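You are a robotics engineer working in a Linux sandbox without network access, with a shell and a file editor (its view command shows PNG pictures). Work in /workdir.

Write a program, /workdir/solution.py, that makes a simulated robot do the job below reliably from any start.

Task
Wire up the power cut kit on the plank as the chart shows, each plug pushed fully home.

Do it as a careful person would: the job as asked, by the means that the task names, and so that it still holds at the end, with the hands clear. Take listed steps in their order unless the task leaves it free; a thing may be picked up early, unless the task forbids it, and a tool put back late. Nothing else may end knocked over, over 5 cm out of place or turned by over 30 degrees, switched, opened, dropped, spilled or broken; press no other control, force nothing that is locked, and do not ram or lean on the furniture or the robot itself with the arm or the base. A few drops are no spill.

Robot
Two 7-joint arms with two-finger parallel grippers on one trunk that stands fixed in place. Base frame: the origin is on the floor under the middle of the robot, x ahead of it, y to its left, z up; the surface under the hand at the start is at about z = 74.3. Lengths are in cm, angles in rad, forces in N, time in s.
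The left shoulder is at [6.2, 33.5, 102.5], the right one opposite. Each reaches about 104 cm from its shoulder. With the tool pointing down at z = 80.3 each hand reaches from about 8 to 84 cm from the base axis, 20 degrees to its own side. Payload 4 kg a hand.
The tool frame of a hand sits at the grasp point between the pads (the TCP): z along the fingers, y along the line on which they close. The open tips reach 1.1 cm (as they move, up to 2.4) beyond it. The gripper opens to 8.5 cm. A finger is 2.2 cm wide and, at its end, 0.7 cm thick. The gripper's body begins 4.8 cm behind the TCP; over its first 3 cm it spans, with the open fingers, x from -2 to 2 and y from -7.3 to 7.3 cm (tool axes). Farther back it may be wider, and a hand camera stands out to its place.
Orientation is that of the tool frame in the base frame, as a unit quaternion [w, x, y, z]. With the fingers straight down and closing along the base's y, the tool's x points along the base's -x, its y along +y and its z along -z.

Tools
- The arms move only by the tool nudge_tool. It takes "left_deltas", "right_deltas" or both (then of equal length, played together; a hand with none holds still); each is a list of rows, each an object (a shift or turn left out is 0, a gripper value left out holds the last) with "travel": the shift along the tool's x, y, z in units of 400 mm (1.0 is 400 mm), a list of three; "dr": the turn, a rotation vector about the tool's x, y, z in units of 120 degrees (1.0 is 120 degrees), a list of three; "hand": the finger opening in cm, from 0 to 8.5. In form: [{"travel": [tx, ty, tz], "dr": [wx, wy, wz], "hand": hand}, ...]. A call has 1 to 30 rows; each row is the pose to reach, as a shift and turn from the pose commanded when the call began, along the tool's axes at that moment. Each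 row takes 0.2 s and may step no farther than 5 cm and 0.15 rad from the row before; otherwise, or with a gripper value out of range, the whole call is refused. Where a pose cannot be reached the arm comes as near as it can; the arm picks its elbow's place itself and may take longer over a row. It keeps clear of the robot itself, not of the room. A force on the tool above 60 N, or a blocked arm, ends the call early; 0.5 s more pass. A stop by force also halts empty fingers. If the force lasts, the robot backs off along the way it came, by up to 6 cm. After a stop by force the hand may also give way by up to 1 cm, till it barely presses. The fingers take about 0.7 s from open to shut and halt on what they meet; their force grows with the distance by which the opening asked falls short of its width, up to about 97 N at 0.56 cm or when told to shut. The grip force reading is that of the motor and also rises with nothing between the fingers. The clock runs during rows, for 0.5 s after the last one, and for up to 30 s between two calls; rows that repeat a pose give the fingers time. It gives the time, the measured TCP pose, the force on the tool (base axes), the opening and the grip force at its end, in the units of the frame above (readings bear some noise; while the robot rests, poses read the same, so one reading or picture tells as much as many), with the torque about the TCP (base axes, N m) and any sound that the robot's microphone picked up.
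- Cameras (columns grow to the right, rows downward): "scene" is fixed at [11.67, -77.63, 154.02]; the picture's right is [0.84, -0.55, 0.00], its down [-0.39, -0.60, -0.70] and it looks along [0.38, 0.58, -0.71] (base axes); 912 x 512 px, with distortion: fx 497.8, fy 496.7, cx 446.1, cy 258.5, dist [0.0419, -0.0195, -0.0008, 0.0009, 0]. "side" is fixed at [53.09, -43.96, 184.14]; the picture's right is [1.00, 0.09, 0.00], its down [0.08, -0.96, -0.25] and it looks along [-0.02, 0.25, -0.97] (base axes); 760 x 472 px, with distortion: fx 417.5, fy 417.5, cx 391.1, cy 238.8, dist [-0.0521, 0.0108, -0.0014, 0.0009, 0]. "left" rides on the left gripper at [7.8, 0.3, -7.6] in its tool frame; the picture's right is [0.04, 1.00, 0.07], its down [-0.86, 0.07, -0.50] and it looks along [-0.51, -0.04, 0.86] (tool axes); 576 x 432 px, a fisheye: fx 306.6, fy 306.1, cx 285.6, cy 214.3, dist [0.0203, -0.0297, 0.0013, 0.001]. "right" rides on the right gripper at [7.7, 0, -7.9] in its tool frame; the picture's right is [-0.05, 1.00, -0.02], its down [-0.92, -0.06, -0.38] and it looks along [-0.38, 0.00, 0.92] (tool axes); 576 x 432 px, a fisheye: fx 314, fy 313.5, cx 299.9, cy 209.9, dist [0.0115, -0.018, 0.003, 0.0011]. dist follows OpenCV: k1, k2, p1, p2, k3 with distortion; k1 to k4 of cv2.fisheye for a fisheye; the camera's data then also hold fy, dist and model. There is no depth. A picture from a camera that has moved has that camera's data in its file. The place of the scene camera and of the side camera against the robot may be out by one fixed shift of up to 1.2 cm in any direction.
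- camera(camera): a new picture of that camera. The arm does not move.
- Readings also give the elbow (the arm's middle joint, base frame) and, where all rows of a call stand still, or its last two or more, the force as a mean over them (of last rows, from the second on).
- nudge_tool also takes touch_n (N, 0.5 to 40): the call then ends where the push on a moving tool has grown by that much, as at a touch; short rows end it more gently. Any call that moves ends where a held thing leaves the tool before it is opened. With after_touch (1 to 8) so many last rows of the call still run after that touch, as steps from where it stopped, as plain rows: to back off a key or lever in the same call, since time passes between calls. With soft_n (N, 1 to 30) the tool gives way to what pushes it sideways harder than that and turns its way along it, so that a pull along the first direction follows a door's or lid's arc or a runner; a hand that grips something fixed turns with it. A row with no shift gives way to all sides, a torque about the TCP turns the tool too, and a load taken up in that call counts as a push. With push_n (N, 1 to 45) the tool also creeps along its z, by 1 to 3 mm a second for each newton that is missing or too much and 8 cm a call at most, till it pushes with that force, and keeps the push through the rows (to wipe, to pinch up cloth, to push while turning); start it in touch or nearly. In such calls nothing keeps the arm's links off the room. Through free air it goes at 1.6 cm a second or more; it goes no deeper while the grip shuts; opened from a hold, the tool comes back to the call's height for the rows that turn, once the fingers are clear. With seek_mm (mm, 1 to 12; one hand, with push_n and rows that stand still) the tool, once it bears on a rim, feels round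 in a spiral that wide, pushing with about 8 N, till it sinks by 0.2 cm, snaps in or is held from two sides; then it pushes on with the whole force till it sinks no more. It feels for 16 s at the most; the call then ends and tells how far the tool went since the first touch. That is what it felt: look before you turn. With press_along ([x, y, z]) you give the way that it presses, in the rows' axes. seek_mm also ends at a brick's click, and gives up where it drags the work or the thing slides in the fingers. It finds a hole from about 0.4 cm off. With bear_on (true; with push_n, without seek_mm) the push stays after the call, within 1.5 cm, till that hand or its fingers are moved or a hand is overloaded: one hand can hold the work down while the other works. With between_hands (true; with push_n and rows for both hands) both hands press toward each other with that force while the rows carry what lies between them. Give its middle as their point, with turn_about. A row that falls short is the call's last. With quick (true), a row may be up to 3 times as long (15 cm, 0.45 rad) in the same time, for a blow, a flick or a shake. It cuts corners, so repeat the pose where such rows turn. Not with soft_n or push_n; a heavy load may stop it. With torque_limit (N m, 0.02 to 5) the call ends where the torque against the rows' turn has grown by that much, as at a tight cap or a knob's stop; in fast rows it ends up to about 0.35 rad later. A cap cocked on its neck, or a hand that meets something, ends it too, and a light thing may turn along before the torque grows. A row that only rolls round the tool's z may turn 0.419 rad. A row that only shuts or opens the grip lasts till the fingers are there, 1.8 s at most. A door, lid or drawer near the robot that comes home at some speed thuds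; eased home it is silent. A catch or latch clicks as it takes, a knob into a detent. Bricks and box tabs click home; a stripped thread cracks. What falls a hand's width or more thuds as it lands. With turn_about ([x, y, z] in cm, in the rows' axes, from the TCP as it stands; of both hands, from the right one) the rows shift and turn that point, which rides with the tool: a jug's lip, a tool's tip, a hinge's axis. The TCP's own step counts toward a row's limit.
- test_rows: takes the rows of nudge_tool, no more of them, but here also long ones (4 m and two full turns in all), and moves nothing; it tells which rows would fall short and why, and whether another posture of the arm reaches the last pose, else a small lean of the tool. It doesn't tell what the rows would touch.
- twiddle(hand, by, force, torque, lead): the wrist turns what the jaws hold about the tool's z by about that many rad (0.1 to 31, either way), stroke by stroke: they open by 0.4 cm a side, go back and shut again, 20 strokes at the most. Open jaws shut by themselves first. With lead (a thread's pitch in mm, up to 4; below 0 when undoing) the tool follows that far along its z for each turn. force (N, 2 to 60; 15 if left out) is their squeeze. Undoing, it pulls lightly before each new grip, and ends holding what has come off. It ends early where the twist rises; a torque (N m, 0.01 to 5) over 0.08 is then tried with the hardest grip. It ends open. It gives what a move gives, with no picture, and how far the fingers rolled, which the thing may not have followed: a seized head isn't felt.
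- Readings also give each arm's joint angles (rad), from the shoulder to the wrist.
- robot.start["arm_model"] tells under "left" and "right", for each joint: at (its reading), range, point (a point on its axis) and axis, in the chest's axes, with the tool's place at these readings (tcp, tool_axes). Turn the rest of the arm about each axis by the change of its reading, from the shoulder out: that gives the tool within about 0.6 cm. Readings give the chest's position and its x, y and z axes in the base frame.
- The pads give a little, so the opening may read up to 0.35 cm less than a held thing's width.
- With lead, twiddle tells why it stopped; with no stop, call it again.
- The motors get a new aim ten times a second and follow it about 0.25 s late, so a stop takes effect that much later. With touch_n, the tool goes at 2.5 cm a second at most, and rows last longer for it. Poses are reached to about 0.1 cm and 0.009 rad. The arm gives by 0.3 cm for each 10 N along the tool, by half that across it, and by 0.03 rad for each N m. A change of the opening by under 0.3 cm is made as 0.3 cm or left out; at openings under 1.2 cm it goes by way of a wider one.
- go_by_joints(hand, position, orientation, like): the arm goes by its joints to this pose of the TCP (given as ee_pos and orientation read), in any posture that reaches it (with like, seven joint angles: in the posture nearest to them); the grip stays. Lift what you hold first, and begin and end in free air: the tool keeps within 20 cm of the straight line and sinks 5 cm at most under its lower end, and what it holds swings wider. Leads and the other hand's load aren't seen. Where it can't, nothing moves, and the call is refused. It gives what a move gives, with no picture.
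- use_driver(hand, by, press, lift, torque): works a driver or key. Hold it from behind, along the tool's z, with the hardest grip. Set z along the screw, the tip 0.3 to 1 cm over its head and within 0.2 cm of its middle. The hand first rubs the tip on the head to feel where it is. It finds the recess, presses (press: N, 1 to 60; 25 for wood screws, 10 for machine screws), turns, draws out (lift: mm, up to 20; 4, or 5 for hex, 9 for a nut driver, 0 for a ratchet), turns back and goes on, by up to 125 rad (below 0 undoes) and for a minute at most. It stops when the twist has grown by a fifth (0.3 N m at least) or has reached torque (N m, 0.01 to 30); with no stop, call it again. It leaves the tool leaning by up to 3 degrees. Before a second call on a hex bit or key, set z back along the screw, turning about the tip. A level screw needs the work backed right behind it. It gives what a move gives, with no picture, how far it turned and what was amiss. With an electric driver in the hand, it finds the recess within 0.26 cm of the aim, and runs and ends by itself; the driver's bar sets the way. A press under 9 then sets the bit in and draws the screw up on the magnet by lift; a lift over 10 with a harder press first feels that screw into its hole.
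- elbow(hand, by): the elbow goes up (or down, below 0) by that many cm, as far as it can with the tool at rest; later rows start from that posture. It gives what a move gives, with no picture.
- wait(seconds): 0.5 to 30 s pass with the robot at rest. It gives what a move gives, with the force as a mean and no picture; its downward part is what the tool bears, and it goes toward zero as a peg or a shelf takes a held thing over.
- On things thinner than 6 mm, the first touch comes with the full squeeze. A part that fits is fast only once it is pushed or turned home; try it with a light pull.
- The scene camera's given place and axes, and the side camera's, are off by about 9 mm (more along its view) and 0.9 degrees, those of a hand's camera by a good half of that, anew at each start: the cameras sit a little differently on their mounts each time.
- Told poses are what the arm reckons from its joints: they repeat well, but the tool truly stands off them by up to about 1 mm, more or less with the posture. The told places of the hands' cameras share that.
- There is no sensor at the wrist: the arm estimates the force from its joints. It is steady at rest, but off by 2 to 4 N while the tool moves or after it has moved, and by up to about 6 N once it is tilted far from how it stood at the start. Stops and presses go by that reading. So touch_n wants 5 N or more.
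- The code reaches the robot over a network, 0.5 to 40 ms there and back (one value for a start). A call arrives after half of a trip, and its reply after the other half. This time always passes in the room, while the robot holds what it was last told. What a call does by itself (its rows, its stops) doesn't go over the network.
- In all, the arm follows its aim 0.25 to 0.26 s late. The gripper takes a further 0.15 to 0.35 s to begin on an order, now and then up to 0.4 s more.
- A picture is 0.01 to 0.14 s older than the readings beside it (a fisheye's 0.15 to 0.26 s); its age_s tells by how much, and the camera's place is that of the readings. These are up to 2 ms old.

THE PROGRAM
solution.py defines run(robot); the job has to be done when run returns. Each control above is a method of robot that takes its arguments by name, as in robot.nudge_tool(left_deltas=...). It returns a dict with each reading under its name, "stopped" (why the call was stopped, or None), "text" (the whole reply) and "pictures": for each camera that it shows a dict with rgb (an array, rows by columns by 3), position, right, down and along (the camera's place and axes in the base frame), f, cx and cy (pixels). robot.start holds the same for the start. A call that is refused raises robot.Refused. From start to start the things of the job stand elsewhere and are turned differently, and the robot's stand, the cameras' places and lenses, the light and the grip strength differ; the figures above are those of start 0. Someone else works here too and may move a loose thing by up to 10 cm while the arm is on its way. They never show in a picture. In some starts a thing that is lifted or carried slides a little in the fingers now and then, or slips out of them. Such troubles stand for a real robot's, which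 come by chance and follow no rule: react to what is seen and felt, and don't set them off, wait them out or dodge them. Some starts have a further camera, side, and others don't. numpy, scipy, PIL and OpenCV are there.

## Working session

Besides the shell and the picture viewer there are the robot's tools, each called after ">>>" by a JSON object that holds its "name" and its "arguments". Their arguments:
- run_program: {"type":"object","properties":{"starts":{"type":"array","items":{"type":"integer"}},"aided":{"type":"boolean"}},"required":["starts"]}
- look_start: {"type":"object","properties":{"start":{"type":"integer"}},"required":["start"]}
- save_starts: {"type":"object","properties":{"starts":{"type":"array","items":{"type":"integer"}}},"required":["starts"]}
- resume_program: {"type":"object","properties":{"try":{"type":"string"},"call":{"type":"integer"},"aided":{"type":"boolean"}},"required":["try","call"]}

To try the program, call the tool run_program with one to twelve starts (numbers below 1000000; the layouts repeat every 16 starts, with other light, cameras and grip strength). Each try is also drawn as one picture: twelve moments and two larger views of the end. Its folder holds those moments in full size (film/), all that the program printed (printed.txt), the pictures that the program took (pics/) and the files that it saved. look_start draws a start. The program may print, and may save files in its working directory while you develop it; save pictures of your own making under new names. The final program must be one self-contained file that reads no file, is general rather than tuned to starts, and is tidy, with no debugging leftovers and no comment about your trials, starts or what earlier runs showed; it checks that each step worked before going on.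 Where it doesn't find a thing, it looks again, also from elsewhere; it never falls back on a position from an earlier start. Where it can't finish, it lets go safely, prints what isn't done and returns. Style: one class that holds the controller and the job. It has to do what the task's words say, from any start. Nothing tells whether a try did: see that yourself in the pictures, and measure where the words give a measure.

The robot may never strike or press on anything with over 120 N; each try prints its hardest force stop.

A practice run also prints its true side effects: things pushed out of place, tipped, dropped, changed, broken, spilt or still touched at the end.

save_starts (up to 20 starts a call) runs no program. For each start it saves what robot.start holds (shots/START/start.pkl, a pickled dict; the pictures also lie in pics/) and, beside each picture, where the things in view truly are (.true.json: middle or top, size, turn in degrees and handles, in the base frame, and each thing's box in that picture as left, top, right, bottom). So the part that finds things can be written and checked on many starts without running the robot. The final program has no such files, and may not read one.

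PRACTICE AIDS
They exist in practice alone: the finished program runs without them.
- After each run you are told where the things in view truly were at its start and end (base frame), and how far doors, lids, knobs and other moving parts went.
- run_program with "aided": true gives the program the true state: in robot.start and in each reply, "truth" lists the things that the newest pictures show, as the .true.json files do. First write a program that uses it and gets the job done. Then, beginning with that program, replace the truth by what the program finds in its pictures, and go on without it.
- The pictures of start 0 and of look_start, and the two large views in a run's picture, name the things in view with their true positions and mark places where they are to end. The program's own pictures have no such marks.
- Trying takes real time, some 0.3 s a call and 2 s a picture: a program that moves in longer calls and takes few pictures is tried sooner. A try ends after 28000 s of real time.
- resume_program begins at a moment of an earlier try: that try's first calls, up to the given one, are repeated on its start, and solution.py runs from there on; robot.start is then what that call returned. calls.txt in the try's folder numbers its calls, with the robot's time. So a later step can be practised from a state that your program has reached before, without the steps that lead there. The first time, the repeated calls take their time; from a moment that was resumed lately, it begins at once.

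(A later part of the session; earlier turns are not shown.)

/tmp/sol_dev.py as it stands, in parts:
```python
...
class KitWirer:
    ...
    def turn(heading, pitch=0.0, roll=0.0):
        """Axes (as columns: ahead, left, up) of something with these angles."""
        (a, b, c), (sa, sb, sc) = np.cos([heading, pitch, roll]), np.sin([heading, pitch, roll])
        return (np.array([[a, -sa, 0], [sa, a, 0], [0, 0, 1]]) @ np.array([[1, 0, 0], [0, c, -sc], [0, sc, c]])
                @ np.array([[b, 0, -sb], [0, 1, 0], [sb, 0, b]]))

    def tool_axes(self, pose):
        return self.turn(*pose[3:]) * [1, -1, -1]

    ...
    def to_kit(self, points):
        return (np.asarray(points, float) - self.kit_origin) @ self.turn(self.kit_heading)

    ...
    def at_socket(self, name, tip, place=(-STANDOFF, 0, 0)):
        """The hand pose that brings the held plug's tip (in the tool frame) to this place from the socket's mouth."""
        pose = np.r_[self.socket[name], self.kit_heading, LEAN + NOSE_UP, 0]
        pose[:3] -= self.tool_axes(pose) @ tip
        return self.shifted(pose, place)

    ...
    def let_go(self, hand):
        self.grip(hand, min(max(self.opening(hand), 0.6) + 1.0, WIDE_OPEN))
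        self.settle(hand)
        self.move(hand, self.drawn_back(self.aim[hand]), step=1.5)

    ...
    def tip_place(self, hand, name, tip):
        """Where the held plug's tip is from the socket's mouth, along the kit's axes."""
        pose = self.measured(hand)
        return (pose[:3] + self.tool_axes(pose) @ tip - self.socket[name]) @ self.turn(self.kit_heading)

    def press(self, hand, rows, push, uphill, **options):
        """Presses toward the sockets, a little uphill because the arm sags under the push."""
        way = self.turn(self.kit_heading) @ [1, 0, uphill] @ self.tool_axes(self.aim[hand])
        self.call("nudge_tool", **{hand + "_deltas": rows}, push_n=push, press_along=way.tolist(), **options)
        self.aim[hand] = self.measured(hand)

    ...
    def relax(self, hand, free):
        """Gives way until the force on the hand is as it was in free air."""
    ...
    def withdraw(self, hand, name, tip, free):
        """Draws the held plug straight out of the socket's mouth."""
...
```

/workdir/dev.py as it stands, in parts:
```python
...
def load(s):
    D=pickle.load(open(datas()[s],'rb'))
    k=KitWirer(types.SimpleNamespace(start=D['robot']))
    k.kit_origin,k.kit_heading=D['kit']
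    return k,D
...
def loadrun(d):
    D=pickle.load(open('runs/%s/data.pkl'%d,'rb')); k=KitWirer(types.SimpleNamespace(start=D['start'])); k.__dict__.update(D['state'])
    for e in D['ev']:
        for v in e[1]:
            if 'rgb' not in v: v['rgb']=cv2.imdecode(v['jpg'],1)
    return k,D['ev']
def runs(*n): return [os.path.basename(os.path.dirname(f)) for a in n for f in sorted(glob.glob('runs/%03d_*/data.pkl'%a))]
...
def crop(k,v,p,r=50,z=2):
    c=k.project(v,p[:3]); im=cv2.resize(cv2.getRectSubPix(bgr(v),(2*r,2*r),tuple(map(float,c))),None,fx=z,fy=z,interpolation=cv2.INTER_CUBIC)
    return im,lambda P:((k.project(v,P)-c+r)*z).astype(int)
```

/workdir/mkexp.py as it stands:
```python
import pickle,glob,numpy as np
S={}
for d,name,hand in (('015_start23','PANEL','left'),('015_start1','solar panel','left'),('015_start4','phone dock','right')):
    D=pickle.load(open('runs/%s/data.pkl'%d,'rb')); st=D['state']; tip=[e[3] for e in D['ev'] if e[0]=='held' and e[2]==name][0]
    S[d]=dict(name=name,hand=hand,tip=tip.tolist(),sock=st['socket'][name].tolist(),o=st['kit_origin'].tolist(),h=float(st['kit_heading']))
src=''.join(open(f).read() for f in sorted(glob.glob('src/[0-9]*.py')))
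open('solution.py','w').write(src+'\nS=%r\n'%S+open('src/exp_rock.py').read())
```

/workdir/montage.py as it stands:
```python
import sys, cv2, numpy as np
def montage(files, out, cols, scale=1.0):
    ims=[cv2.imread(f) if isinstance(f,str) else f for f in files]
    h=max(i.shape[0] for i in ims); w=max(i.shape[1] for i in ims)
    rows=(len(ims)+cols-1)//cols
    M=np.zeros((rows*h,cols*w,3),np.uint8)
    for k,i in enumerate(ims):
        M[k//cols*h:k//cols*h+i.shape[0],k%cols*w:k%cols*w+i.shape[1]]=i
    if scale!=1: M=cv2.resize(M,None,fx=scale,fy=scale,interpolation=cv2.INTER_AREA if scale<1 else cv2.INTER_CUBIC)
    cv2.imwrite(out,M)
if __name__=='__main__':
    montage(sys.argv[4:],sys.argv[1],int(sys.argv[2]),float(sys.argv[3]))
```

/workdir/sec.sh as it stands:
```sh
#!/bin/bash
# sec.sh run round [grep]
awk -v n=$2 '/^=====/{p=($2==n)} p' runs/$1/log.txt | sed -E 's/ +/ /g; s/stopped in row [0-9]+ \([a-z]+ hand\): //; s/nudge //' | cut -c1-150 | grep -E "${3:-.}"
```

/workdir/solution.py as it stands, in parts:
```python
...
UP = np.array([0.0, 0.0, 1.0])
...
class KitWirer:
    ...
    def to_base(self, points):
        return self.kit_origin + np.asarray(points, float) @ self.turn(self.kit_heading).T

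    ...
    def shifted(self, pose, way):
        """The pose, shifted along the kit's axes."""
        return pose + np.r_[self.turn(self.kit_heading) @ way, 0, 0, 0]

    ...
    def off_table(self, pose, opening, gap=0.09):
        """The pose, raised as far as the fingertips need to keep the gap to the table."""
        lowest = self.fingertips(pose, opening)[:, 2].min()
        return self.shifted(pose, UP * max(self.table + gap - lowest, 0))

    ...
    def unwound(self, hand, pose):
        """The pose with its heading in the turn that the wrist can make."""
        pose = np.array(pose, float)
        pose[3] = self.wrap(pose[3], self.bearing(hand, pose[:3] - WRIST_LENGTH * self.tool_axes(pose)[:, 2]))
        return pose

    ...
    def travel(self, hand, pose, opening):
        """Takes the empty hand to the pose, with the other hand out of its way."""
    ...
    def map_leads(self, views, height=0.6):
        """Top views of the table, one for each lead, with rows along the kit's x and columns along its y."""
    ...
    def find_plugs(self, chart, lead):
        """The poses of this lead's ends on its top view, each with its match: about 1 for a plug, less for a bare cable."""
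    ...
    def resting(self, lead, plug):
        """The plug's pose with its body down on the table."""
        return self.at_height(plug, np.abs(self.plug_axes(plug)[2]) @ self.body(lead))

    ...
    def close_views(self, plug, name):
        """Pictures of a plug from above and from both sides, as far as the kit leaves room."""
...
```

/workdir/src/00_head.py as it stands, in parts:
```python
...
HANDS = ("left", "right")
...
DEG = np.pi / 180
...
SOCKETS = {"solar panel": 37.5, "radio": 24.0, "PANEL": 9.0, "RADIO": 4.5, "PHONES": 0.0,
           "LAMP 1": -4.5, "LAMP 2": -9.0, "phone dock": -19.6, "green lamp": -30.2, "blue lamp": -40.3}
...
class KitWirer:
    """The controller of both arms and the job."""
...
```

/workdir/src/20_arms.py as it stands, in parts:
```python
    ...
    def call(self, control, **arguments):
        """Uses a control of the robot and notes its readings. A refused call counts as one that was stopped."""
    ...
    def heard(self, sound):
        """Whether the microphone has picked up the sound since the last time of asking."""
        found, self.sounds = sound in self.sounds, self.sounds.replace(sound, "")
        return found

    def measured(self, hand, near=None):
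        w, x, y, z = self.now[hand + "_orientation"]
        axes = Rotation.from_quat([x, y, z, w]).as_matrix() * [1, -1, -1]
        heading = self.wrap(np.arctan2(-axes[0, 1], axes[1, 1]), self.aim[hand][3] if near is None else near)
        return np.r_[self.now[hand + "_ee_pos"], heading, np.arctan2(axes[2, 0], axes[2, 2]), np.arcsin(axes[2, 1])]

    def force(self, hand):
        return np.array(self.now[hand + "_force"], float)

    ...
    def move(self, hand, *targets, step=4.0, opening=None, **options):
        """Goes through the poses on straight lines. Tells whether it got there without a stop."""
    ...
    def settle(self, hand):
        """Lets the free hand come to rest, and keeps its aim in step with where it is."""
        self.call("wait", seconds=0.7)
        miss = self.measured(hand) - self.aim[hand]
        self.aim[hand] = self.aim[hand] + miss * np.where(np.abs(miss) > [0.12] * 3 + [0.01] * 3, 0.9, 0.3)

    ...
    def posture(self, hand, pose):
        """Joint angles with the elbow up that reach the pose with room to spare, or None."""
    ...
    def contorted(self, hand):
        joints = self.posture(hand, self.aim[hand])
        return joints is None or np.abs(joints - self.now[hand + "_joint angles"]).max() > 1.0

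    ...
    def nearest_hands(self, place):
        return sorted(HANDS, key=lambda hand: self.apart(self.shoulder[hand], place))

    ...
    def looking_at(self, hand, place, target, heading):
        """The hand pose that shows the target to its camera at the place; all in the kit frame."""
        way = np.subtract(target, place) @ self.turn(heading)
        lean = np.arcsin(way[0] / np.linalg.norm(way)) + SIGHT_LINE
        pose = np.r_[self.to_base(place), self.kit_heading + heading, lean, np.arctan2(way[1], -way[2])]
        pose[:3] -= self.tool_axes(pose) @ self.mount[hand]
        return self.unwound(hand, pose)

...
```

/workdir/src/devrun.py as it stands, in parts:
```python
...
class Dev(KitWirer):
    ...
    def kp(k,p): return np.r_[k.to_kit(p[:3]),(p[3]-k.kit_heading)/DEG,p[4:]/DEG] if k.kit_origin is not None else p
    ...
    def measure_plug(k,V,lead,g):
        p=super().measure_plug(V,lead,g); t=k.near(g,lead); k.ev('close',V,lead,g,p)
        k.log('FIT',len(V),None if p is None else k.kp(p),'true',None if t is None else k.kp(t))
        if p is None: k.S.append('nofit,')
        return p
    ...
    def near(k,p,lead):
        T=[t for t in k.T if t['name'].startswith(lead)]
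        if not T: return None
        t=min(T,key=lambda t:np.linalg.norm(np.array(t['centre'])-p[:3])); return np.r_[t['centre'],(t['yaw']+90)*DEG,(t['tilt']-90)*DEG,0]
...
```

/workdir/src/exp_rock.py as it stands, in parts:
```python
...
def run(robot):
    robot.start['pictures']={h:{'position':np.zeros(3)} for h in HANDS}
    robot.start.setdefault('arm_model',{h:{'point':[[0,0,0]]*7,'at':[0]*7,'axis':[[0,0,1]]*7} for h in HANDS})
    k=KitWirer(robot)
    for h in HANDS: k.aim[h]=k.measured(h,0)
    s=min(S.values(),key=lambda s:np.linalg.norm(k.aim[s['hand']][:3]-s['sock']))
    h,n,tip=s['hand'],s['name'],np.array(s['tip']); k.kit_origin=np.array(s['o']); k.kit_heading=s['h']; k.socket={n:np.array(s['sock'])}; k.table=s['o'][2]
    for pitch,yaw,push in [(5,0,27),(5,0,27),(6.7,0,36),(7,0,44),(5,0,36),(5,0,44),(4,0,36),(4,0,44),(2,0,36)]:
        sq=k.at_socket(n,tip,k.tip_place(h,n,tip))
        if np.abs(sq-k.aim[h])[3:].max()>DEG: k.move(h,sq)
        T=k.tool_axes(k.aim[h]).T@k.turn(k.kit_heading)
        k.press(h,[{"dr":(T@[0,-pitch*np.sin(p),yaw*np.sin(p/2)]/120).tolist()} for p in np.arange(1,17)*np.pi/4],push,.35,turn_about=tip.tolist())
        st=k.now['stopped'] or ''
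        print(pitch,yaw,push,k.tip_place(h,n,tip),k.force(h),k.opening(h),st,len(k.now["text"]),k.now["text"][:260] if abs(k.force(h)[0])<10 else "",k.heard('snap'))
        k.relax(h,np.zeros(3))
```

>>> {"name": "resume_program", "arguments": {"try": "015_start4", "call": 342}}

```text
start 4: the program ran to its end; ended at 595 s after 17 calls; force stops 0; side effects: kit green lead a on the floor; kit green lead b on the floor; kit blue lead a on the floor; kit blue lead b on the floor; kit yellow lead b is still touched; picture: runs/020_start4/film.png
truly, at the start (base frame, cm): red lead middle [55.7, 25.4, 73.7]; red plug middle [54.9, 13.0, 74.0], turned -173.0 degrees; red plug middle [59.3, 13.5, 74.0], turned -173.0 degrees; black lead middle [50.0, 25.0, 73.7]; black plug middle [44.3, 16.6, 73.8], turned 153.0 degrees; black plug middle [48.1, 15.0, 73.8], turned 163.0 degrees; yellow lead middle [58.3, -15.2, 73.7]; yellow plug middle [60.5, -8.5, 73.9], turned 25.0 degrees; yellow plug middle [57.6, -4.2, 73.8], turned -10.0 degrees; green lead middle [56.9, -38.4, 74.1]; green plug middle [49.3, -42.3, 74.3], turned 131.0 degrees; green plug middle [52.5, -50.5, 74.0], turned 175.0 degrees; blue lead middle [59.8, -31.4, 73.7]; blue plug middle [51.7, -22.4, 74.0], turned 71.0 degrees; blue plug middle [64.1, -17.7, 74.0], turned -17.0 degrees
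truly, at the end (base frame, cm): red lead middle [55.7, 25.4, 73.7]; red plug middle [54.9, 13.0, 74.0], turned -173.0 degrees; red plug middle [59.3, 13.5, 74.0], turned -173.0 degrees; black lead middle [50.0, 25.0, 73.7]; black plug middle [44.3, 16.6, 73.8], turned 153.0 degrees; black plug middle [48.1, 15.0, 73.8], turned 163.0 degrees; yellow lead middle [61.6, -12.3, 75.6]; yellow plug middle [69.4, -2.3, 78.1], turned -88.0 degrees; yellow plug middle [69.9, -21.8, 78.0], turned -89.0 degrees; blue lead middle [29.2, -22.6, 0.5]; blue plug middle [12.9, -26.2, 0.0], turned 97.0 degrees; wiring chart middle [96.2, -6.1, 94.3], turned -88.0 degrees
5 0 27 [ 0.83 -0.02  0.19] [-26.8  -1.8   1.4] 1.68  957  False
5 0 27 [ 0.92 -0.02  0.24] [-29.7  -2.    2.4] 1.64  964  True
6.7 0 36 [ 0.91 -0.02  0.24] [-0.9  1.5 -2.5] 1.64  946 clock: 586.4
left_ee_pos: [35.84, 47.54, 107.18]
left_orientation: [0.0, 1.0, 0.002, 0.0]
left_force: [0.2, 1.5, 1.0]
left_ft_torque: [-0.21, -0.13, -0.05]
left_opening: 8.52
left_finger_force: 0.0
left_joint angles: [-0.248, 0.052, 0.222, 1.724, -0.012, 1.367 False
7 0 44 [ 0.91 -0.02  0.24] [-1.   2.3 -1.6] 1.64  943 clock: 587.2
left_ee_pos: [35.84, 47.53, 107.18]
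left_orientation: [0.0, 1.0, 0.002, 0.0]
left_force: [0.6, 1.7, 0.7]
left_ft_torque: [-0.2, -0.12, -0.05]
left_opening: 8.52
left_finger_force: 0.1
left_joint angles: [-0.248, 0.051, 0.222, 1.724, -0.012, 1.367, False
5 0 36 [ 0.91 -0.02  0.24] [-1.1  1.9 -1.9] 1.64  944 clock: 587.9
left_ee_pos: [35.84, 47.54, 107.18]
left_orientation: [0.0, 1.0, 0.002, 0.0]
left_force: [0.5, 1.7, 0.7]
left_ft_torque: [-0.21, -0.13, -0.04]
left_opening: 8.52
left_finger_force: 0.1
left_joint angles: [-0.248, 0.051, 0.222, 1.724, -0.012, 1.367 False
5 0 44 [ 0.91 -0.02  0.24] [-1.1  2.  -1.8] 1.64  942 clock: 588.6
left_ee_pos: [35.84, 47.54, 107.18]
left_orientation: [0.0, 1.0, 0.002, 0.0]
left_force: [0.5, 1.7, 0.7]
left_ft_torque: [-0.2, -0.12, -0.05]
left_opening: 8.52
left_finger_force: 0.1
left_joint angles: [-0.248, 0.051, 0.222, 1.724, -0.012, 1.367, False
4 0 36 [ 0.91 -0.02  0.24] [-1.2  2.2 -1.9] 1.64  944 clock: 589.4
left_ee_pos: [35.84, 47.54, 107.18]
left_orientation: [0.0, 1.0, 0.002, 0.0]
left_force: [0.5, 1.7, 0.6]
left_ft_torque: [-0.21, -0.13, -0.05]
left_opening: 8.52
left_finger_force: 0.1
left_joint angles: [-0.248, 0.052, 0.222, 1.724, -0.012, 1.367 False
4 0 44 [ 0.91 -0.02  0.24] [-1.1  2.2 -2. ] 1.64  943 clock: 590.1
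left_ee_pos: [35.84, 47.54, 107.18]
left_orientation: [0.0, 1.0, 0.002, 0.0]
left_force: [0.6, 1.7, 0.7]
left_ft_torque: [-0.2, -0.12, -0.05]
left_opening: 8.52
left_finger_force: 0.1
left_joint angles: [-0.248, 0.051, 0.222, 1.724, -0.012, 1.367, False
2 0 36 [ 1.02 -0.07  0.21] [-36.9  -1.7   2.1] 1.68  794  False
```

```bash
cd /workdir && sed -i 's/for pitch,yaw,push in .*/for pitch,yaw,push in [(5,0,27),(5,0,27),(6.7,0,36)]:/; s/k.now\["text"\]\[:260\] if abs(k.force(h)\[0\])<10 else ""/k.now["text"][-420:] if push>30 else k.now["text"][-160:], list(k.now)[-4:]/' src/exp_rock.py; python3 mkexp.py; python3 - <<'E'
import pickle
D=pickle.load(open('/workdir/runs/015_start4/data.pkl','rb'))
print(D['start']['arm_model']['right']['range'])
E
```

```text
[[-3.05433, 3.05433], [-2.19911, 2.19911], [-3.05433, 3.05433], [0.03491, 2.53073], [-3.05433, 3.05433], [-2.04204, 2.04204], [-3.05433, 3.05433]]
```

>>> {"name": "resume_program", "arguments": {"try": "015_start4", "call": 342}}

```text
start 4: the program ran to its end; ended at 586 s after 9 calls; force stops 0; side effects: kit green lead a on the floor; kit green lead b on the floor; kit blue lead a on the floor; kit blue lead b on the floor; kit yellow lead b is still touched; picture: runs/021_start4/film.png
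truly, at the start (base frame, cm): red lead middle [55.7, 25.4, 73.7]; red plug middle [54.9, 13.0, 74.0], turned -173.0 degrees; red plug middle [59.3, 13.5, 74.0], turned -173.0 degrees; black lead middle [50.0, 25.0, 73.7]; black plug middle [44.3, 16.6, 73.8], turned 153.0 degrees; black plug middle [48.1, 15.0, 73.8], turned 163.0 degrees; yellow lead middle [58.3, -15.2, 73.7]; yellow plug middle [60.5, -8.5, 73.9], turned 25.0 degrees; yellow plug middle [57.6, -4.2, 73.8], turned -10.0 degrees; green lead middle [56.9, -38.4, 74.1]; green plug middle [49.3, -42.3, 74.3], turned 131.0 degrees; green plug middle [52.5, -50.5, 74.0], turned 175.0 degrees; blue lead middle [59.8, -31.4, 73.7]; blue plug middle [51.7, -22.4, 74.0], turned 71.0 degrees; blue plug middle [64.1, -17.7, 74.0], turned -17.0 degrees
truly, at the end (base frame, cm): red lead middle [55.7, 25.4, 73.7]; red plug middle [54.9, 13.0, 74.0], turned -173.0 degrees; red plug middle [59.3, 13.5, 74.0], turned -173.0 degrees; black lead middle [50.0, 25.0, 73.7]; black plug middle [44.3, 16.6, 73.8], turned 153.0 degrees; black plug middle [48.1, 15.0, 73.8], turned 163.0 degrees; yellow lead middle [61.5, -12.3, 75.6]; yellow plug middle [69.4, -2.3, 78.1], turned -88.0 degrees; yellow plug middle [69.8, -21.8, 78.0], turned -89.0 degrees; blue lead middle [29.2, -22.6, 0.5]; blue plug middle [12.9, -26.2, 0.0], turned 97.0 degrees; wiring chart middle [96.2, -6.1, 94.3], turned -88.0 degrees
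5 0 27 [ 0.83 -0.02  0.19] [-26.8  -1.8   1.4] 1.68  957  tool's z of: [5.76, -6.283]
chest position: [-0.07, 0.01, 102.49]
chest axes: [[1.0, 0.0001, 0.0005], [-0.0001, 1.0, 0.0], [-0.0005, 0.0, 1.0]]
stops so far: 2 ['stops so far', 'pictures', 'arm_model', 'right hand out of reach, approached as far as the arm can'] False
5 0 27 [ 0.92 -0.02  0.24] [-29.7  -2.    2.4] 1.64  964 : [5.76, -6.283]
chest position: [-0.06, 0.01, 102.48]
chest axes: [[1.0, 0.0001, 0.0006], [-0.0001, 1.0, 0.0], [-0.0006, 0.0, 1.0]]
heard: snap
stops so far: 2 ['pictures', 'arm_model', 'right hand out of reach, approached as far as the arm can', 'heard'] True
6.7 0 36 [ 0.91 -0.02  0.24] [-0.9  1.5 -2.5] 1.64  946  0.782, -0.002, 1.778, 1.471, 0.115, -1.637]
right_elbow: [35.01, -26.79, 132.3]
right hand out of reach, approached as far as the arm can: row 1 (row 1: the arm can't take that pose from this posture; short by 0.3 cm and 0.087 rad)
right joints allow a turn about the tool's z of: [5.76, -6.283]
chest position: [0.01, 0.01, 102.47]
chest axes: [[1.0, 0.0, -0.0001], [0.0, 1.0, 0.0], [0.0001, 0.0, 1.0]]
stops so far: 2 ['pictures', 'arm_model', 'right hand out of reach, approached as far as the arm can', 'heard'] False
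```

```bash
cd /workdir && cat > t23.py <<'E'
from dev import *
for d in runs(14,15):
    D=pickle.load(open('runs/%s/data.pkl'%d,'rb')); k=KitWirer(types.SimpleNamespace(start=D['start'])); k.__dict__.update(D['state'])
    tip=[e[3] for e in D['ev'] if e[0]=='held'][0]
    J=[k.posture(k.nearest_hands(k.socket[n])[0],k.at_socket(n,tip,(1,0,0))) for n in SOCKETS]
    print(d,np.array([j[5] if j is not None else 9 for j in J]))
E
python3 t23.py
cat > src/exp_rock.py <<'E'
np.set_printoptions(precision=2,suppress=True,linewidth=200)
def run(robot):
    robot.start['pictures']={h:{'position':np.zeros(3)} for h in HANDS}
    k=KitWirer(robot)
    for h in HANDS: k.aim[h]=k.measured(h,0)
    s=min(S.values(),key=lambda s:np.linalg.norm(k.aim[s['hand']][:3]-s['sock']))
    h,n,tip=s['hand'],s['name'],np.array(s['tip']); k.kit_origin=np.array(s['o']); k.kit_heading=s['h']; k.socket={n:np.array(s['sock'])}; k.table=s['o'][2]
    def show(*a): print(*a,k.tip_place(h,n,tip),k.force(h),np.array(k.now[h+'_joint angles']),(k.now['stopped'] or '')[:80],'SHORT' if 'out of reach' in k.now['text'] else '',k.heard('snap'))
    k.withdraw(h,n,tip,np.zeros(3)); k.move(h,k.at_socket(n,tip)); show('out')
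    k.call('elbow',hand=h,by=-6); show('elbow')
    k.settle(h); k.move(h,k.at_socket(n,tip,(-.2,0,0)),step=.4,touch_n=8); show('mouth')
    for pitch,yaw,push in [(3,0,18),(5,0,27),(5,0,36),(5,2.5,27),(7,3.5,36),(2,0,36)]:
        sq=k.at_socket(n,tip,k.tip_place(h,n,tip))
        if np.abs(sq-k.aim[h])[3:].max()>DEG: k.move(h,sq)
        T=k.tool_axes(k.aim[h]).T@k.turn(k.kit_heading)
        k.press(h,[{"dr":(T@[0,-pitch*np.sin(p),yaw*np.sin(p/2)]/120).tolist()} for p in np.arange(1,17)*np.pi/4],push,.35,turn_about=tip.tolist())
        show(pitch,yaw,push)
        k.relax(h,np.zeros(3))
    k.let_go(h); show('let go')
    k.move(h,k.looking_at(h,(-2,k.to_kit(k.socket[n])[1]+5,23),(-2,k.to_kit(k.socket[n])[1],4.7),0)); show('look',k.contorted(h))
E
python3 mkexp.py
```

```text
014_start0 [ 0.01  0.06  0.38  0.26  0.15  0.06 -0.02 -0.17 -0.21 -0.15]
014_start14 [-0.03 -0.07  0.06  0.13  0.21  0.31  0.29  0.11 -0.   -0.03]
014_start19 [ 0.1   0.09  0.23  0.49  0.38  0.28  0.18 -0.   -0.1  -0.11]
014_start27 [ 0.04  0.    0.13  0.2   0.4   0.29  0.18 -0.02 -0.15 -0.17]
014_start29 [ 0.16  0.09  0.16  0.21  0.49  0.38  0.27  0.04 -0.12 -0.19]
014_start31 [ 0.06 -0.05  0.    0.05  0.11  0.18  0.27  0.14 -0.03 -0.12]
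014_start6 [ 0.02 -0.03  0.07  0.14  0.21  0.3   0.35  0.16  0.04 -0.01]
014_start8 [0.1  0.01 0.08 0.13 0.2  0.27 0.36 0.24 0.1  0.03]
015_start1 [-0.05 -0.18 -0.12 -0.07  0.    0.08  0.17  0.43  0.17  0.1 ]
015_start10 [-0.05 -0.16 -0.07 -0.01  0.06  0.14  0.23  0.21  0.07  0.01]
015_start12 [ 0.06  0.05  0.19  0.26  0.37  0.27  0.17 -0.01 -0.12 -0.13]
015_start2 [ 0.2   0.22  0.41  0.3   0.19  0.09  0.01 -0.13 -0.19 -0.14]
015_start21 [-0.05 -0.03  0.15  0.23  0.33  0.31  0.22  0.07 -0.    0.01]
015_start23 [ 0.02 -0.09 -0.03  0.02  0.09  0.16  0.25  0.29  0.14  0.07]
015_start25 [ 0.07  0.05  0.2   0.47  0.36  0.25  0.16 -0.03 -0.13 -0.15]
015_start4 [-0.06  0.01  0.24  0.33  0.29  0.2   0.13  0.02 -0.02  0.03]
```

>>> {"name": "resume_program", "arguments": {"try": "015_start4", "call": 342}}

```text
start 4: the program ran to its end; ended at 626 s after 32 calls; force stops 0; side effects: kit green lead a on the floor; kit green lead b on the floor; kit blue lead a on the floor; kit blue lead b on the floor; picture: runs/022_start4/film.png
truly, at the start (base frame, cm): red lead middle [55.7, 25.4, 73.7]; red plug middle [54.9, 13.0, 74.0], turned -173.0 degrees; red plug middle [59.3, 13.5, 74.0], turned -173.0 degrees; black lead middle [50.0, 25.0, 73.7]; black plug middle [44.3, 16.6, 73.8], turned 153.0 degrees; black plug middle [48.1, 15.0, 73.8], turned 163.0 degrees; yellow lead middle [58.3, -15.2, 73.7]; yellow plug middle [60.5, -8.5, 73.9], turned 25.0 degrees; yellow plug middle [57.6, -4.2, 73.8], turned -10.0 degrees; green lead middle [56.9, -38.4, 74.1]; green plug middle [49.3, -42.3, 74.3], turned 131.0 degrees; green plug middle [52.5, -50.5, 74.0], turned 175.0 degrees; blue lead middle [59.8, -31.4, 73.7]; blue plug middle [51.7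, -22.4, 74.0], turned 71.0 degrees; blue plug middle [64.1, -17.7, 74.0], turned -17.0 degrees
truly, at the end (base frame, cm): red lead middle [55.7, 25.4, 73.7]; red plug middle [54.9, 13.0, 74.0], turned -173.0 degrees; red plug middle [59.3, 13.5, 74.0], turned -173.0 degrees; black lead middle [50.0, 25.0, 73.7]; black plug middle [44.3, 16.6, 73.8], turned 153.0 degrees; black plug middle [48.1, 15.0, 73.8], turned 163.0 degrees; yellow lead middle [61.6, -12.3, 75.7]; yellow plug middle [69.4, -2.3, 78.1], turned -88.0 degrees; yellow plug middle [69.9, -21.8, 78.0], turned -88.0 degrees; blue lead middle [29.2, -22.6, 0.5]; blue plug middle [12.9, -26.2, 0.0], turned 97.0 degrees; wiring chart middle [96.2, -6.1, 94.3], turned -88.0 degrees
out [-1.26 -0.01  0.04] [0.1 0.3 2.1] [ 0.17  0.76 -0.1   1.85  1.85  0.19 -2.  ]   False
elbow [-1.28 -0.05  0.03] [-0.4 -0.9  1.9] [-0.26  0.95 -0.8   1.84  1.82  0.67 -1.7 ]   False
mouth [-0.18  0.02  0.05] [-0.7 -0.6  1.8] [-0.26  0.96 -0.8   1.8   1.79  0.66 -1.65]   False
3 0 18 [ 0.81 -0.05  0.17] [-18.2  -3.6   2. ] [-0.23  0.95 -0.76  1.73  1.64  0.63 -1.51]   False
5 0 27 [ 0.99 -0.04  0.18] [-24.3  -2.   -3. ] [-0.18  0.91 -0.66  1.71  1.55  0.55 -1.46]   True
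5 0 36 [ 0.98 -0.02  0.19] [-37.3  -0.7   0.4] [-0.11  0.87 -0.53  1.7   1.44  0.47 -1.4 ]   False
5 2.5 27 [ 1.   -0.06  0.22] [-26.   -4.1   0.9] [ 0.03  0.82 -0.32  1.72  1.37  0.33 -1.43]   False
7 3.5 36 [1.06 0.05 0.29] [-30.6  -0.6   4.9] [ 0.25  0.78  0.07  1.78  1.68  0.02 -1.8 ]  SHORT False
2 0 36 [ 1.1  -0.01  0.19] [-36.3  -6.1   5.2] [ 0.06  0.81 -0.26  1.71  1.24  0.29 -1.31]   False
let go [-0.78 -0.12  5.1 ] [-0.5 -0.1  4.1] [ 0.09  0.68 -0.22  1.81  1.25  0.25 -1.36]   False
look True [21.08 -1.06 20.28] [ 0.3 -0.7  1. ] [ 0.16  1.21 -0.64  0.06  0.76  1.4  -0.14]  SHORT False
```

```bash
cd /workdir && grep -E '=====|FIT|SHIFT|TAKE' runs/015_start1/log.txt | sed -E 's/ +/ /g' | awk '/^===== [4-7] /{p=1} /^===== 8 /{p=0} p' | cut -c1-150;  ./sec.sh 015_start1 5 | sed -n '/TAKE/,$p' | head -5; grep -E '=====|FIT|SHIFT|TAKE' runs/015_start25/log.txt | sed -E 's/ +/ /g' | awk '/^===== 1[6-9] /{p=1} /^===== 20 /{p=0} p' | cut -c1-150; head -8 runs/015_start1/log.txt | sed -E 's/ +/ /g'| cut -c1-150; grep -m1 -B3 -A3 refused runs/015_start2/log.txt | sed -E 's/ +/ /g'| cut -c1-150
cat > cv.py <<'E'
from dev import *
import sys
ims=[]
for a in sys.argv[1:]:
    d,ns=a.split(':'); ns=list(map(int,ns.split(','))); k,ev=loadrun(d); n=-1
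    for e in ev:
        if e[0]=='survey': n+=1; first=True
        if e[0]=='close' and n in ns and first:
            first=False
            for v in (e[1]*3)[:3]:
                im,f=crop(k,v,e[3],110,1.1); cv2.putText(im,'%s/%d'%(d[9:],n),(2,15),0,.5,(0,255,255),1); ims.append(im)
montage(ims,'v/a.png',6)
E
python3 cv.py 015_start1:4,5,6,7 015_start25:17,18
```

```text
===== 4 phone dock 0.97 [-10.8 -13. 0.49 90. 0. 0. ]
FIT 3 [-10.87 -13.06 0.96 88.9 -2.16 90. ] true [-10.95 -13.1 0.89 42.56 0. 0. ]
SHIFT ('left', array([-10.87, -13.06, 2.5 , 88.9 , 0. , 0. ]), np.float64(1.8800000000000001), array([-16. , -13. , 2.8 , 68.75, 0. , 0. ]))
TAKE 0.02 0.96
===== 5 phone dock 1.01 [-13.65 -12.1 0.49 82.5 0. 0. ]
FIT 3 [-13.69 -12.04 0.98 80.62 -3.23 90. ] true [-13.71 -12.08 0.89 38.56 0. 0. ]
SHIFT ('left', array([-13.69, -12.04, 2.5 , 80.62, 0. , 0. ]), np.float64(1.8800000000000001), array([-14. , -6. , 2.8 , 68.75, 0. , 0. ]))
TAKE 0.02 1.0
===== 6 phone dock 1.14 [-11.55 -7.15 0.49 30. 0. 0. ]
FIT 3 [-11.78 -7.23 0.98 28.35 -1.32 90. ] true [-11.9 -7.23 0.89 -23.44 0. 0. ]
SHIFT ('left', array([-11.78, -7.23, 2.5 , 28.35, 0. , 0. ]), np.float64(1.8800000000000001), array([-15. , -2. , 2.8 , 28.35, 0. , 0. ]))
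TAKE 0.06 1.0
===== 7 phone dock 1.11 [-15.45 -0.25 0.49 15. 0. 0. ]
FIT 3 [-15.5 -0.37 0.9 11.64 -1.08 90. ] true [-15.61 -0.34 0.89 -33.44 0. 0. ]
SHIFT ('left', array([-15.5 , -0.37, 2.5 , 11.64, 0. , 0. ]), np.float64(1.8800000000000001), array([-14. , 6. , 2.8 , 11.64, 0. , 0. ]))
TAKE 0.02 1.0
TAKE 0.02 1.0
 l [-13.98 -5.96 3.91 68.8 -0.12 -44.94] [-1.2 -1.7 0. ] 0.96 697.0 
 l [-13.97 -5.95 3.91 68.93 -0.19 -44.76] [-1.3 -1.7 0.1] 1.96 698.1 
 l [-16.64 -4.96 7.74 68.93 -0.19 -44.76] [ 0. -1.7 1.7] 1.96 700.6 
 l [-16.63 -4.92 10.98 68.72 -0.1 -44.76] [-1.1 -1.7 2.2] 1.96 701.4 
===== 16 blue lamp 1.08 [-10.05 -41.95 0.6 -15. 0. 0. ]
FIT 3 [-10.17 -41.74 1.21 -20.27 -35.49 0. ] true [-10.23 -41.73 1.33 -31.55 -34. 0. ]
SHIFT ('right', array([-10.17, -41.74, 2.5 , -20.27, 0. , 0. ]), np.float64(2.1), array([-16. , -45. , 2.8 , -20.27, 0. , 0. ]))
TAKE 0.0 1.48
===== 17 blue lamp 1.18 [-16.05 -45.25 0.6 -37.5 0. 0. ]
FIT 3 [-16.02 -44.94 1.22 -46.06 -35.86 0. ] true [-16.07 -44.91 1.33 -61.55 -36. 0. ]
SHIFT ('right', array([-16.02, -44.94, 2.5 , -46.06, 0. , 0. ]), np.float64(2.1), array([-12. , -41. , 2.8 , -46.06, 0. , 0. ]))
TAKE 0.01 1.52
===== 18 blue lamp 1.1 [-11.85 -41.2 0.6 -45. 0. 0. ]
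FIT 3 [-11.87 -41.08 1.25 -51.57 -38.83 0. ] true [-11.93 -41.05 1.43 -72.55 -38. 0. ]
SHIFT ('right', array([-11.87, -41.08, 2.5 , -51.57, 0. , 0. ]), np.float64(2.1), array([-16. , -45. , 2.8 , -51.57, 0. , 0. ]))
TAKE 0.07 1.6
===== 19 blue lamp 1.19 [-15.9 -45.1 0.6 -52.5 0. 0. ]
FIT 3 [-15.84 -44.89 1.21 -63.73 -35.43 0. ] true [-15.87 -44.89 1.33 275.45 -37. 0. ]
SHIFT ('right', array([-15.84, -44.89, 2.5 , -63.73, 0. , 0. ]), np.float64(2.1), array([-11. , -43. , 2.8 , -63.73, 0. , 0. ]))
TAKE -0.06 1.6
 go_by l [ 36.25 47.46 108.32 6.28 -0. -0. ] [ 0.9 -2.3 -0.2] 8.52 9.3 
 go_by r [ 36.36 -47.34 108.32 6.28 0. -0. ] [ 1.7 -1.2 0.1] 8.52 15.4 
 nudge l [ -7.8 25. 16.36 119.81 -5.98 -33.71] [-0.5 -1.4 1.6] 8.52 20.0 
 nudge l [-11. 1.32 11. 0.02 33.29 0.24] [-0.2 -0.7 2.4] 8.52 26.0 
 nudge l [-10.96 16.32 11.01 -0.03 33.25 0.13] [ 0. -1.4 1.3] 8.52 28.8 
 nudge l [-10.97 32.4 11.04 -0.13 33.25 0.17] [ 0. -1.2 0.9] 8.52 31.6 
 nudge l [-11.94 36.46 13.04 -69.85 24.11 36.3 ] [-0.4 -1.4 3.2] 8.52 35.8 
 nudge l [-26.15 28.93 33.96 -10.23 0. -0. ] [-1.1 -1.4 -0.2] 8.52 40.6 
 nudge r [-6.6 -9.38 11.06 -0.06 33.26 -0.05] [-3.8 -1.9 1.8] 2.21 622.7 
 nudge r [ -8.35 -6.89 14.31 0.07 11.6 -15.33] [-0.5 -0.5 -0.2] 8.53 624.3 
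 nudge r [-25.88 -36.74 34.11 14.45 0. 0.11] [-1.6 0.5 -0.7] 8.53 627.0 
 go_by r [-25.88 -36.74 34.11 14.45 0. 0.11] [-1.6 0.5 -0.7] 8.53 627.0 refused: it found no way there; nothing moved 
 nudge r [ -8.29 -7.06 14.11 -0.2 11.77 -15.51] [-0.6 0.3 0.2] 8.53 629.7 
 nudge r [ -8.25 -12.15 14.09 -0.16 11.98 15.14] [-1.8 -0.5 1.6] 8.53 632.5 
 nudge r [-25.97 -36.72 34.1 13.99 -0. 0.11] [-0.1 0.9 -0.6] 8.53 635.0 
```

View /workdir/v/a.png

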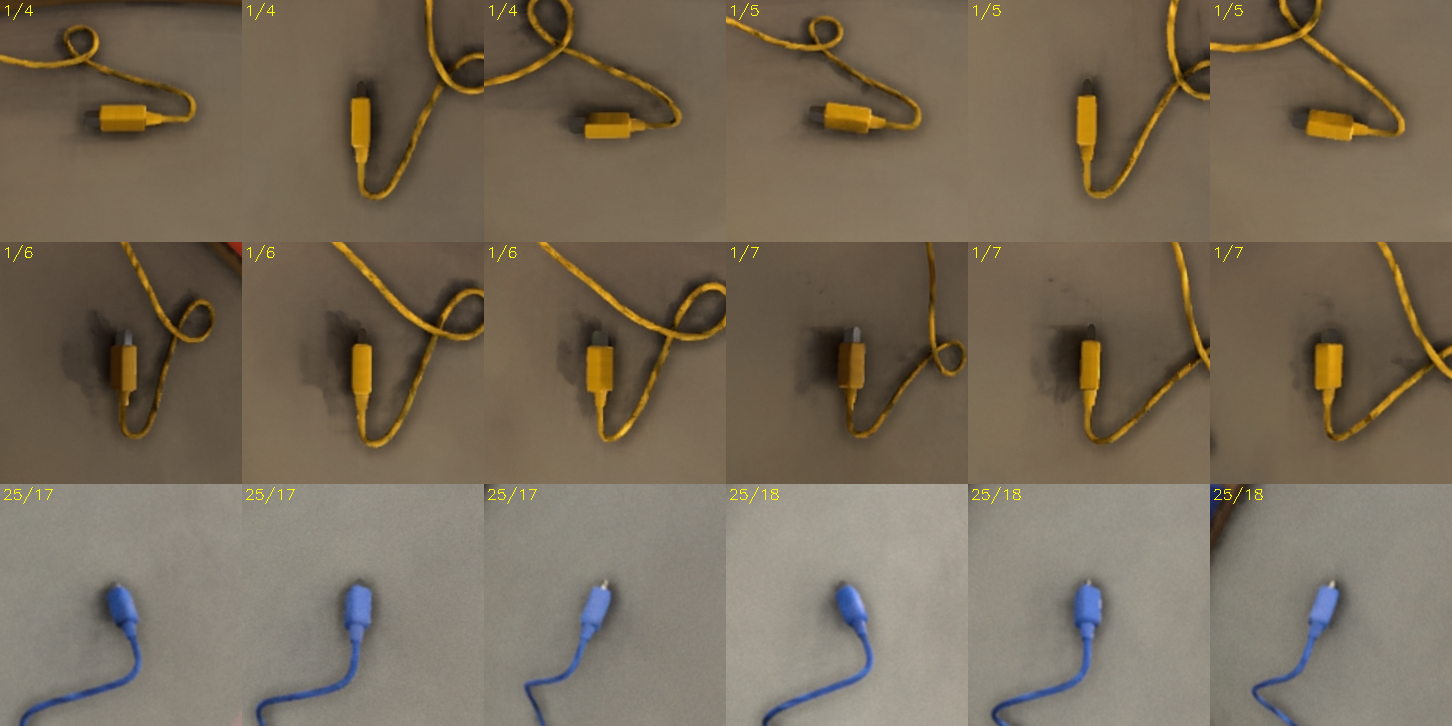

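```bash
cd /workdir && grep -A1 'TAKE' runs/015_start1/log.txt | grep -oE ' -?4[45]\.[0-9]* *\]' | tr -d '\n'; ./sec.sh 015_start1 7 | grep -B1 TAKE | head -1; cat > mkexp.py <<'E'
import pickle,glob,numpy as np,sys
D=pickle.load(open('runs/%s/data.pkl'%sys.argv[1],'rb'))
st=D['state']; s0={a:b for a,b in D['start'].items() if a not in('truth','pictures')}; s0['pictures']={h:{'position':D['start']['pictures'][h]['position']} for h in ('left','right')}
src=''.join(open(f).read() for f in sorted(glob.glob('src/[0-9]*.py')))+open('src/devrun.py').read()
open('solution.py','w').write(src+'''
import types
SABOTAGE=False
def resumed(robot):
    st,s0=pickle.loads(%r)
    now=robot.start; robot.start=s0; k=Dev(robot); k.__dict__.update(st); k.now={**s0,**now}
    for h in HANDS: k.aim[h]=k.unwound(h,k.measured(h,0))
    return k
'''%pickle.dumps((st,s0))+open(sys.argv[2]).read())
E
cat > src/exp_tip.py <<'E'
def run(robot):
    k=resumed(robot); h='left'; k.plugged={'PHONES':0}; lead='yellow'
    def see(tag):
        g=k.aim[h].copy(); k.let_go(h); g=k.resting(lead,np.r_[g[:3]+1.6*k.tool_axes(g)[:,2],g[3],0,0])
        V=k.close_views(g,'PHONES'); k.views=V; k.charts=k.map_leads(V); g=k.find_plugs(k.charts[lead],lead)[0][1]; p=k.measure_plug(V,lead,g)
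        print(tag,k.kp(p),k.kp(k.near(p,lead))[2]); return p
    def take(p):
        g=k.unwound(h,k.off_table(np.r_[p[:4],0,0],2)); k.travel(h,k.shifted(g,4*UP),2); k.settle(h); k.take(h,g)
    def pose(x,y,z,hd,roll): return np.r_[k.to_base([x,y,z]),k.kit_heading+hd*DEG,0,roll*DEG]
    for s in (1,-1):
        print(k.move(h,pose(-15,0,11,0,0),pose(-15,0,11,0,100*s),step=2,touch_n=14),k.kp(k.aim[h]))
        k.move(h,pose(-15,0,9,0,50*s),k.off_table(pose(-15,0,0,0,50*s),2,.6),step=2,touch_n=10)
        p=see('over-roll %d'%s)
        if p[5]<1: break
        take(p)
E
python3 mkexp.py 015_start1 src/exp_tip.py; awk '$2>805 && $2<830' runs/015_start1/calls.txt | tr '\n' ';'
```

```text
 -44.88] -44.94] 44.95] 44.89] 45.03] 44.92] 44.92] 45.01] 44.6 ] 45.02] 44.99] 44.86] 45.2 ] 44.93] 44.75] l [-15.56 -0.37 2.52 11.46 -0.02 -0.11] [1.3 0.2 2.2] 1.0 832.9 
446 818.7 s go_by_joints;447 821.4 s nudge_tool;448 822.7 s wait;449 822.7 s camera;450 824.2 s nudge_tool;451 825.4 s wait;452 825.5 s camera;453 827.6 s nudge_tool;454 828.8 s wait;
```

```bash
cd /workdir && grep ' 832.9 ' runs/015_start1/calls.txt
```

```text
457 832.9 s nudge_tool
```

>>> {"name": "resume_program", "arguments": {"try": "015_start1", "call": 457, "aided": true}}

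```text
start 1: the program ran to its end; ended at 878 s after 21 calls; force stops 0; side effects: kit blue lead a on the floor; kit blue lead b on the floor; picture: runs/023_start1/film.png
truly, at the start (base frame, cm): red lead middle [51.3, 53.6, 73.8]; red plug middle [54.5, 44.6, 73.7], turned -142.0 degrees; red plug middle [54.4, 40.4, 73.8], turned -166.0 degrees; black lead middle [42.8, 42.4, 73.3]; black plug middle [41.3, 30.4, 73.6], turned -173.0 degrees; black plug middle [51.8, 36.6, 73.6], turned -144.0 degrees; yellow lead middle [42.6, 9.7, 73.3]; yellow plug middle [43.4, 19.3, 73.6], turned -24.0 degrees; yellow plug middle [49.0, 18.4, 73.6], turned -32.0 degrees; green lead middle [68.2, -15.2, 73.3]; green plug middle [64.4, -24.4, 73.7], turned -172.0 degrees; green plug middle [71.9, -28.4, 73.7], turned -173.0 degrees; blue lead middle [67.6, -4.2, 73.4]; blue plug middle [55.5, 1.8, 73.7], turned 71.0 degrees; blue plug middle [64.8, 8.7, 73.7], turned 35.0 degrees
truly, at the end (base frame, cm): red lead middle [51.3, 53.6, 73.8]; red plug middle [54.5, 44.6, 73.7], turned -142.0 degrees; red plug middle [54.4, 40.4, 73.8], turned -166.0 degrees; black lead middle [42.8, 42.4, 73.3]; black plug middle [41.3, 30.4, 73.6], turned -173.0 degrees; black plug middle [51.8, 36.6, 73.6], turned -144.0 degrees; yellow lead middle [61.5, 14.1, 75.9]; yellow plug middle [66.0, 23.3, 77.8], turned -79.0 degrees; yellow plug middle [64.8, 4.5, 73.7], turned 50.0 degrees; green lead middle [61.2, -16.1, 73.3]; green plug middle [44.6, -19.3, 73.7], turned 107.0 degrees; green plug middle [71.9, -28.4, 73.7], turned -163.0 degrees; blue lead middle [41.8, -17.2, 0.2]; blue plug middle [23.7, -19.5, -0.3], turned -63.0 degrees; blue plug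 middle [51.3, -31.0, 0.1], turned 147.0 degrees; wiring chart middle [93.4, 37.7, 93.1], turned -77.0 degrees
False [-14.92  -0.15  10.96 177.89 178.6   87.32]
over-roll 1 [ -5.95 -18.17   0.64 -49.99   7.21   0.  ] 0.6867791090582358
```

```bash
cd /workdir && sed -i 's/100\*s/85*s/' src/exp_tip.py && cat >> src/exp_tip.py <<'E'
    else:
      for s in (1,-1):
        k.move(h,pose(-15,0,9,0,0),pose(-18,-8,9,-135,0),step=2,touch_n=14)
        k.move(h,pose(-18,-8,9,-135,50*s),pose(-27,-30,9,-135,50*s),step=.5,touch_n=5); print('taut',k.kp(k.aim[h]),k.force(h),k.sounds)
        k.move(h,pose(-19,-17,9,-135,50*s),k.off_table(pose(-19,-17,0,-135,50*s),2,.6),step=2,touch_n=10)
        p=see('straight %d'%s)
        if p[5]<1: break
        take(p)
    k.D['state']={a:getattr(k,a,None) for a in ('kit_heading','table','kit_origin','mount_error','socket','sightings')}; pickle.dump(k.D,open('data.pkl','wb'))
E
python3 mkexp.py 015_start1 src/exp_tip.py
```

```text
(no output)
```

>>> {"name": "resume_program", "arguments": {"try": "015_start1", "call": 457, "aided": true}}

```text
start 1: the program ran to its end; ended at 842 s after 15 calls; force stops 0; side effects: kit blue lead a on the floor; kit blue lead b on the floor; picture: runs/024_start1/film.png
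truly, at the start (base frame, cm): red lead middle [51.3, 53.6, 73.8]; red plug middle [54.5, 44.6, 73.7], turned -142.0 degrees; red plug middle [54.4, 40.4, 73.8], turned -166.0 degrees; black lead middle [42.8, 42.4, 73.3]; black plug middle [41.3, 30.4, 73.6], turned -173.0 degrees; black plug middle [51.8, 36.6, 73.6], turned -144.0 degrees; yellow lead middle [42.6, 9.7, 73.3]; yellow plug middle [43.4, 19.3, 73.6], turned -24.0 degrees; yellow plug middle [49.0, 18.4, 73.6], turned -32.0 degrees; green lead middle [68.2, -15.2, 73.3]; green plug middle [64.4, -24.4, 73.7], turned -172.0 degrees; green plug middle [71.9, -28.4, 73.7], turned -173.0 degrees; blue lead middle [67.6, -4.2, 73.4]; blue plug middle [55.5, 1.8, 73.7], turned 71.0 degrees; blue plug middle [64.8, 8.7, 73.7], turned 35.0 degrees
truly, at the end (base frame, cm): red lead middle [51.3, 53.6, 73.8]; red plug middle [54.5, 44.6, 73.7], turned -142.0 degrees; red plug middle [54.4, 40.4, 73.8], turned -166.0 degrees; black lead middle [42.8, 42.4, 73.3]; black plug middle [41.3, 30.4, 73.6], turned -173.0 degrees; black plug middle [51.8, 36.6, 73.6], turned -144.0 degrees; yellow lead middle [61.5, 14.1, 75.9]; yellow plug middle [66.0, 23.3, 77.8], turned -79.0 degrees; yellow plug middle [64.8, 4.5, 73.7], turned 50.0 degrees; green lead middle [61.2, -16.1, 73.3]; green plug middle [44.6, -19.3, 73.7], turned 107.0 degrees; green plug middle [71.9, -28.4, 73.7], turned -163.0 degrees; blue lead middle [41.8, -17.2, 0.2]; blue plug middle [23.7, -19.5, -0.3], turned -63.0 degrees
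True [-15.   0.  11.   0.   0.  85.]
over-roll 1 [ -5.97 -18.17   0.72 -47.35  11.68   0.  ] 0.6867791090582358
```

```bash
cd /workdir && head -4 runs/024_start1/log.txt | sed -E 's/ +/ /g' | cut -c1-170; head -3 runs/023_start1/log.txt | sed -E 's/ +/ /g' | cut -c1-170; diff <(head -457 runs/015_start1/calls.txt) <(head -457 runs/024_start1/calls.txt) | sed -n '1,3p'; sed -n '455,460p' runs/024_start1/calls.txt
```

```text
 nudge l [-14.97 0.05 11.02 1.12 0.92 84.78] [-1.1 0.5 1.8] 0.0 824.1 
 nudge l [-14.97 0.07 3.39 0.01 0.17 49.77] [-0.3 -0.4 1.9] 0.0 827.8 
 nudge l [-14.97 0.07 3.4 0.01 0.17 49.77] [-0.3 -0.4 2. ] 1.6 829.0 
 nudge l [-15.02 -3.08 7.03 -0. 0.16 49.73] [-0.1 0.4 1.4] 1.6 831.5 
 nudge l [-14.92 -0.15 10.96 177.89 178.6 87.32] [-2.6 0.3 3.2] 0.0 825.1 
 nudge l [-14.96 -0.11 10.92 163.15 164.83 84.8 ] [-2.3 -0.2 3.8] 0.0 826.9 
 nudge l [-14.99 -0.16 10.94 163.15 164.83 84.8 ] [-2.6 -0.7 3.3] 1.6 828.0 
457c457
< 457 832.9 s nudge_tool
---
455 830.3 s nudge_tool
456 831.8 s nudge_tool
457 817.9 s nudge_tool
458 824.1 s nudge_tool
459 827.8 s nudge_tool
460 829.0 s nudge_tool
```

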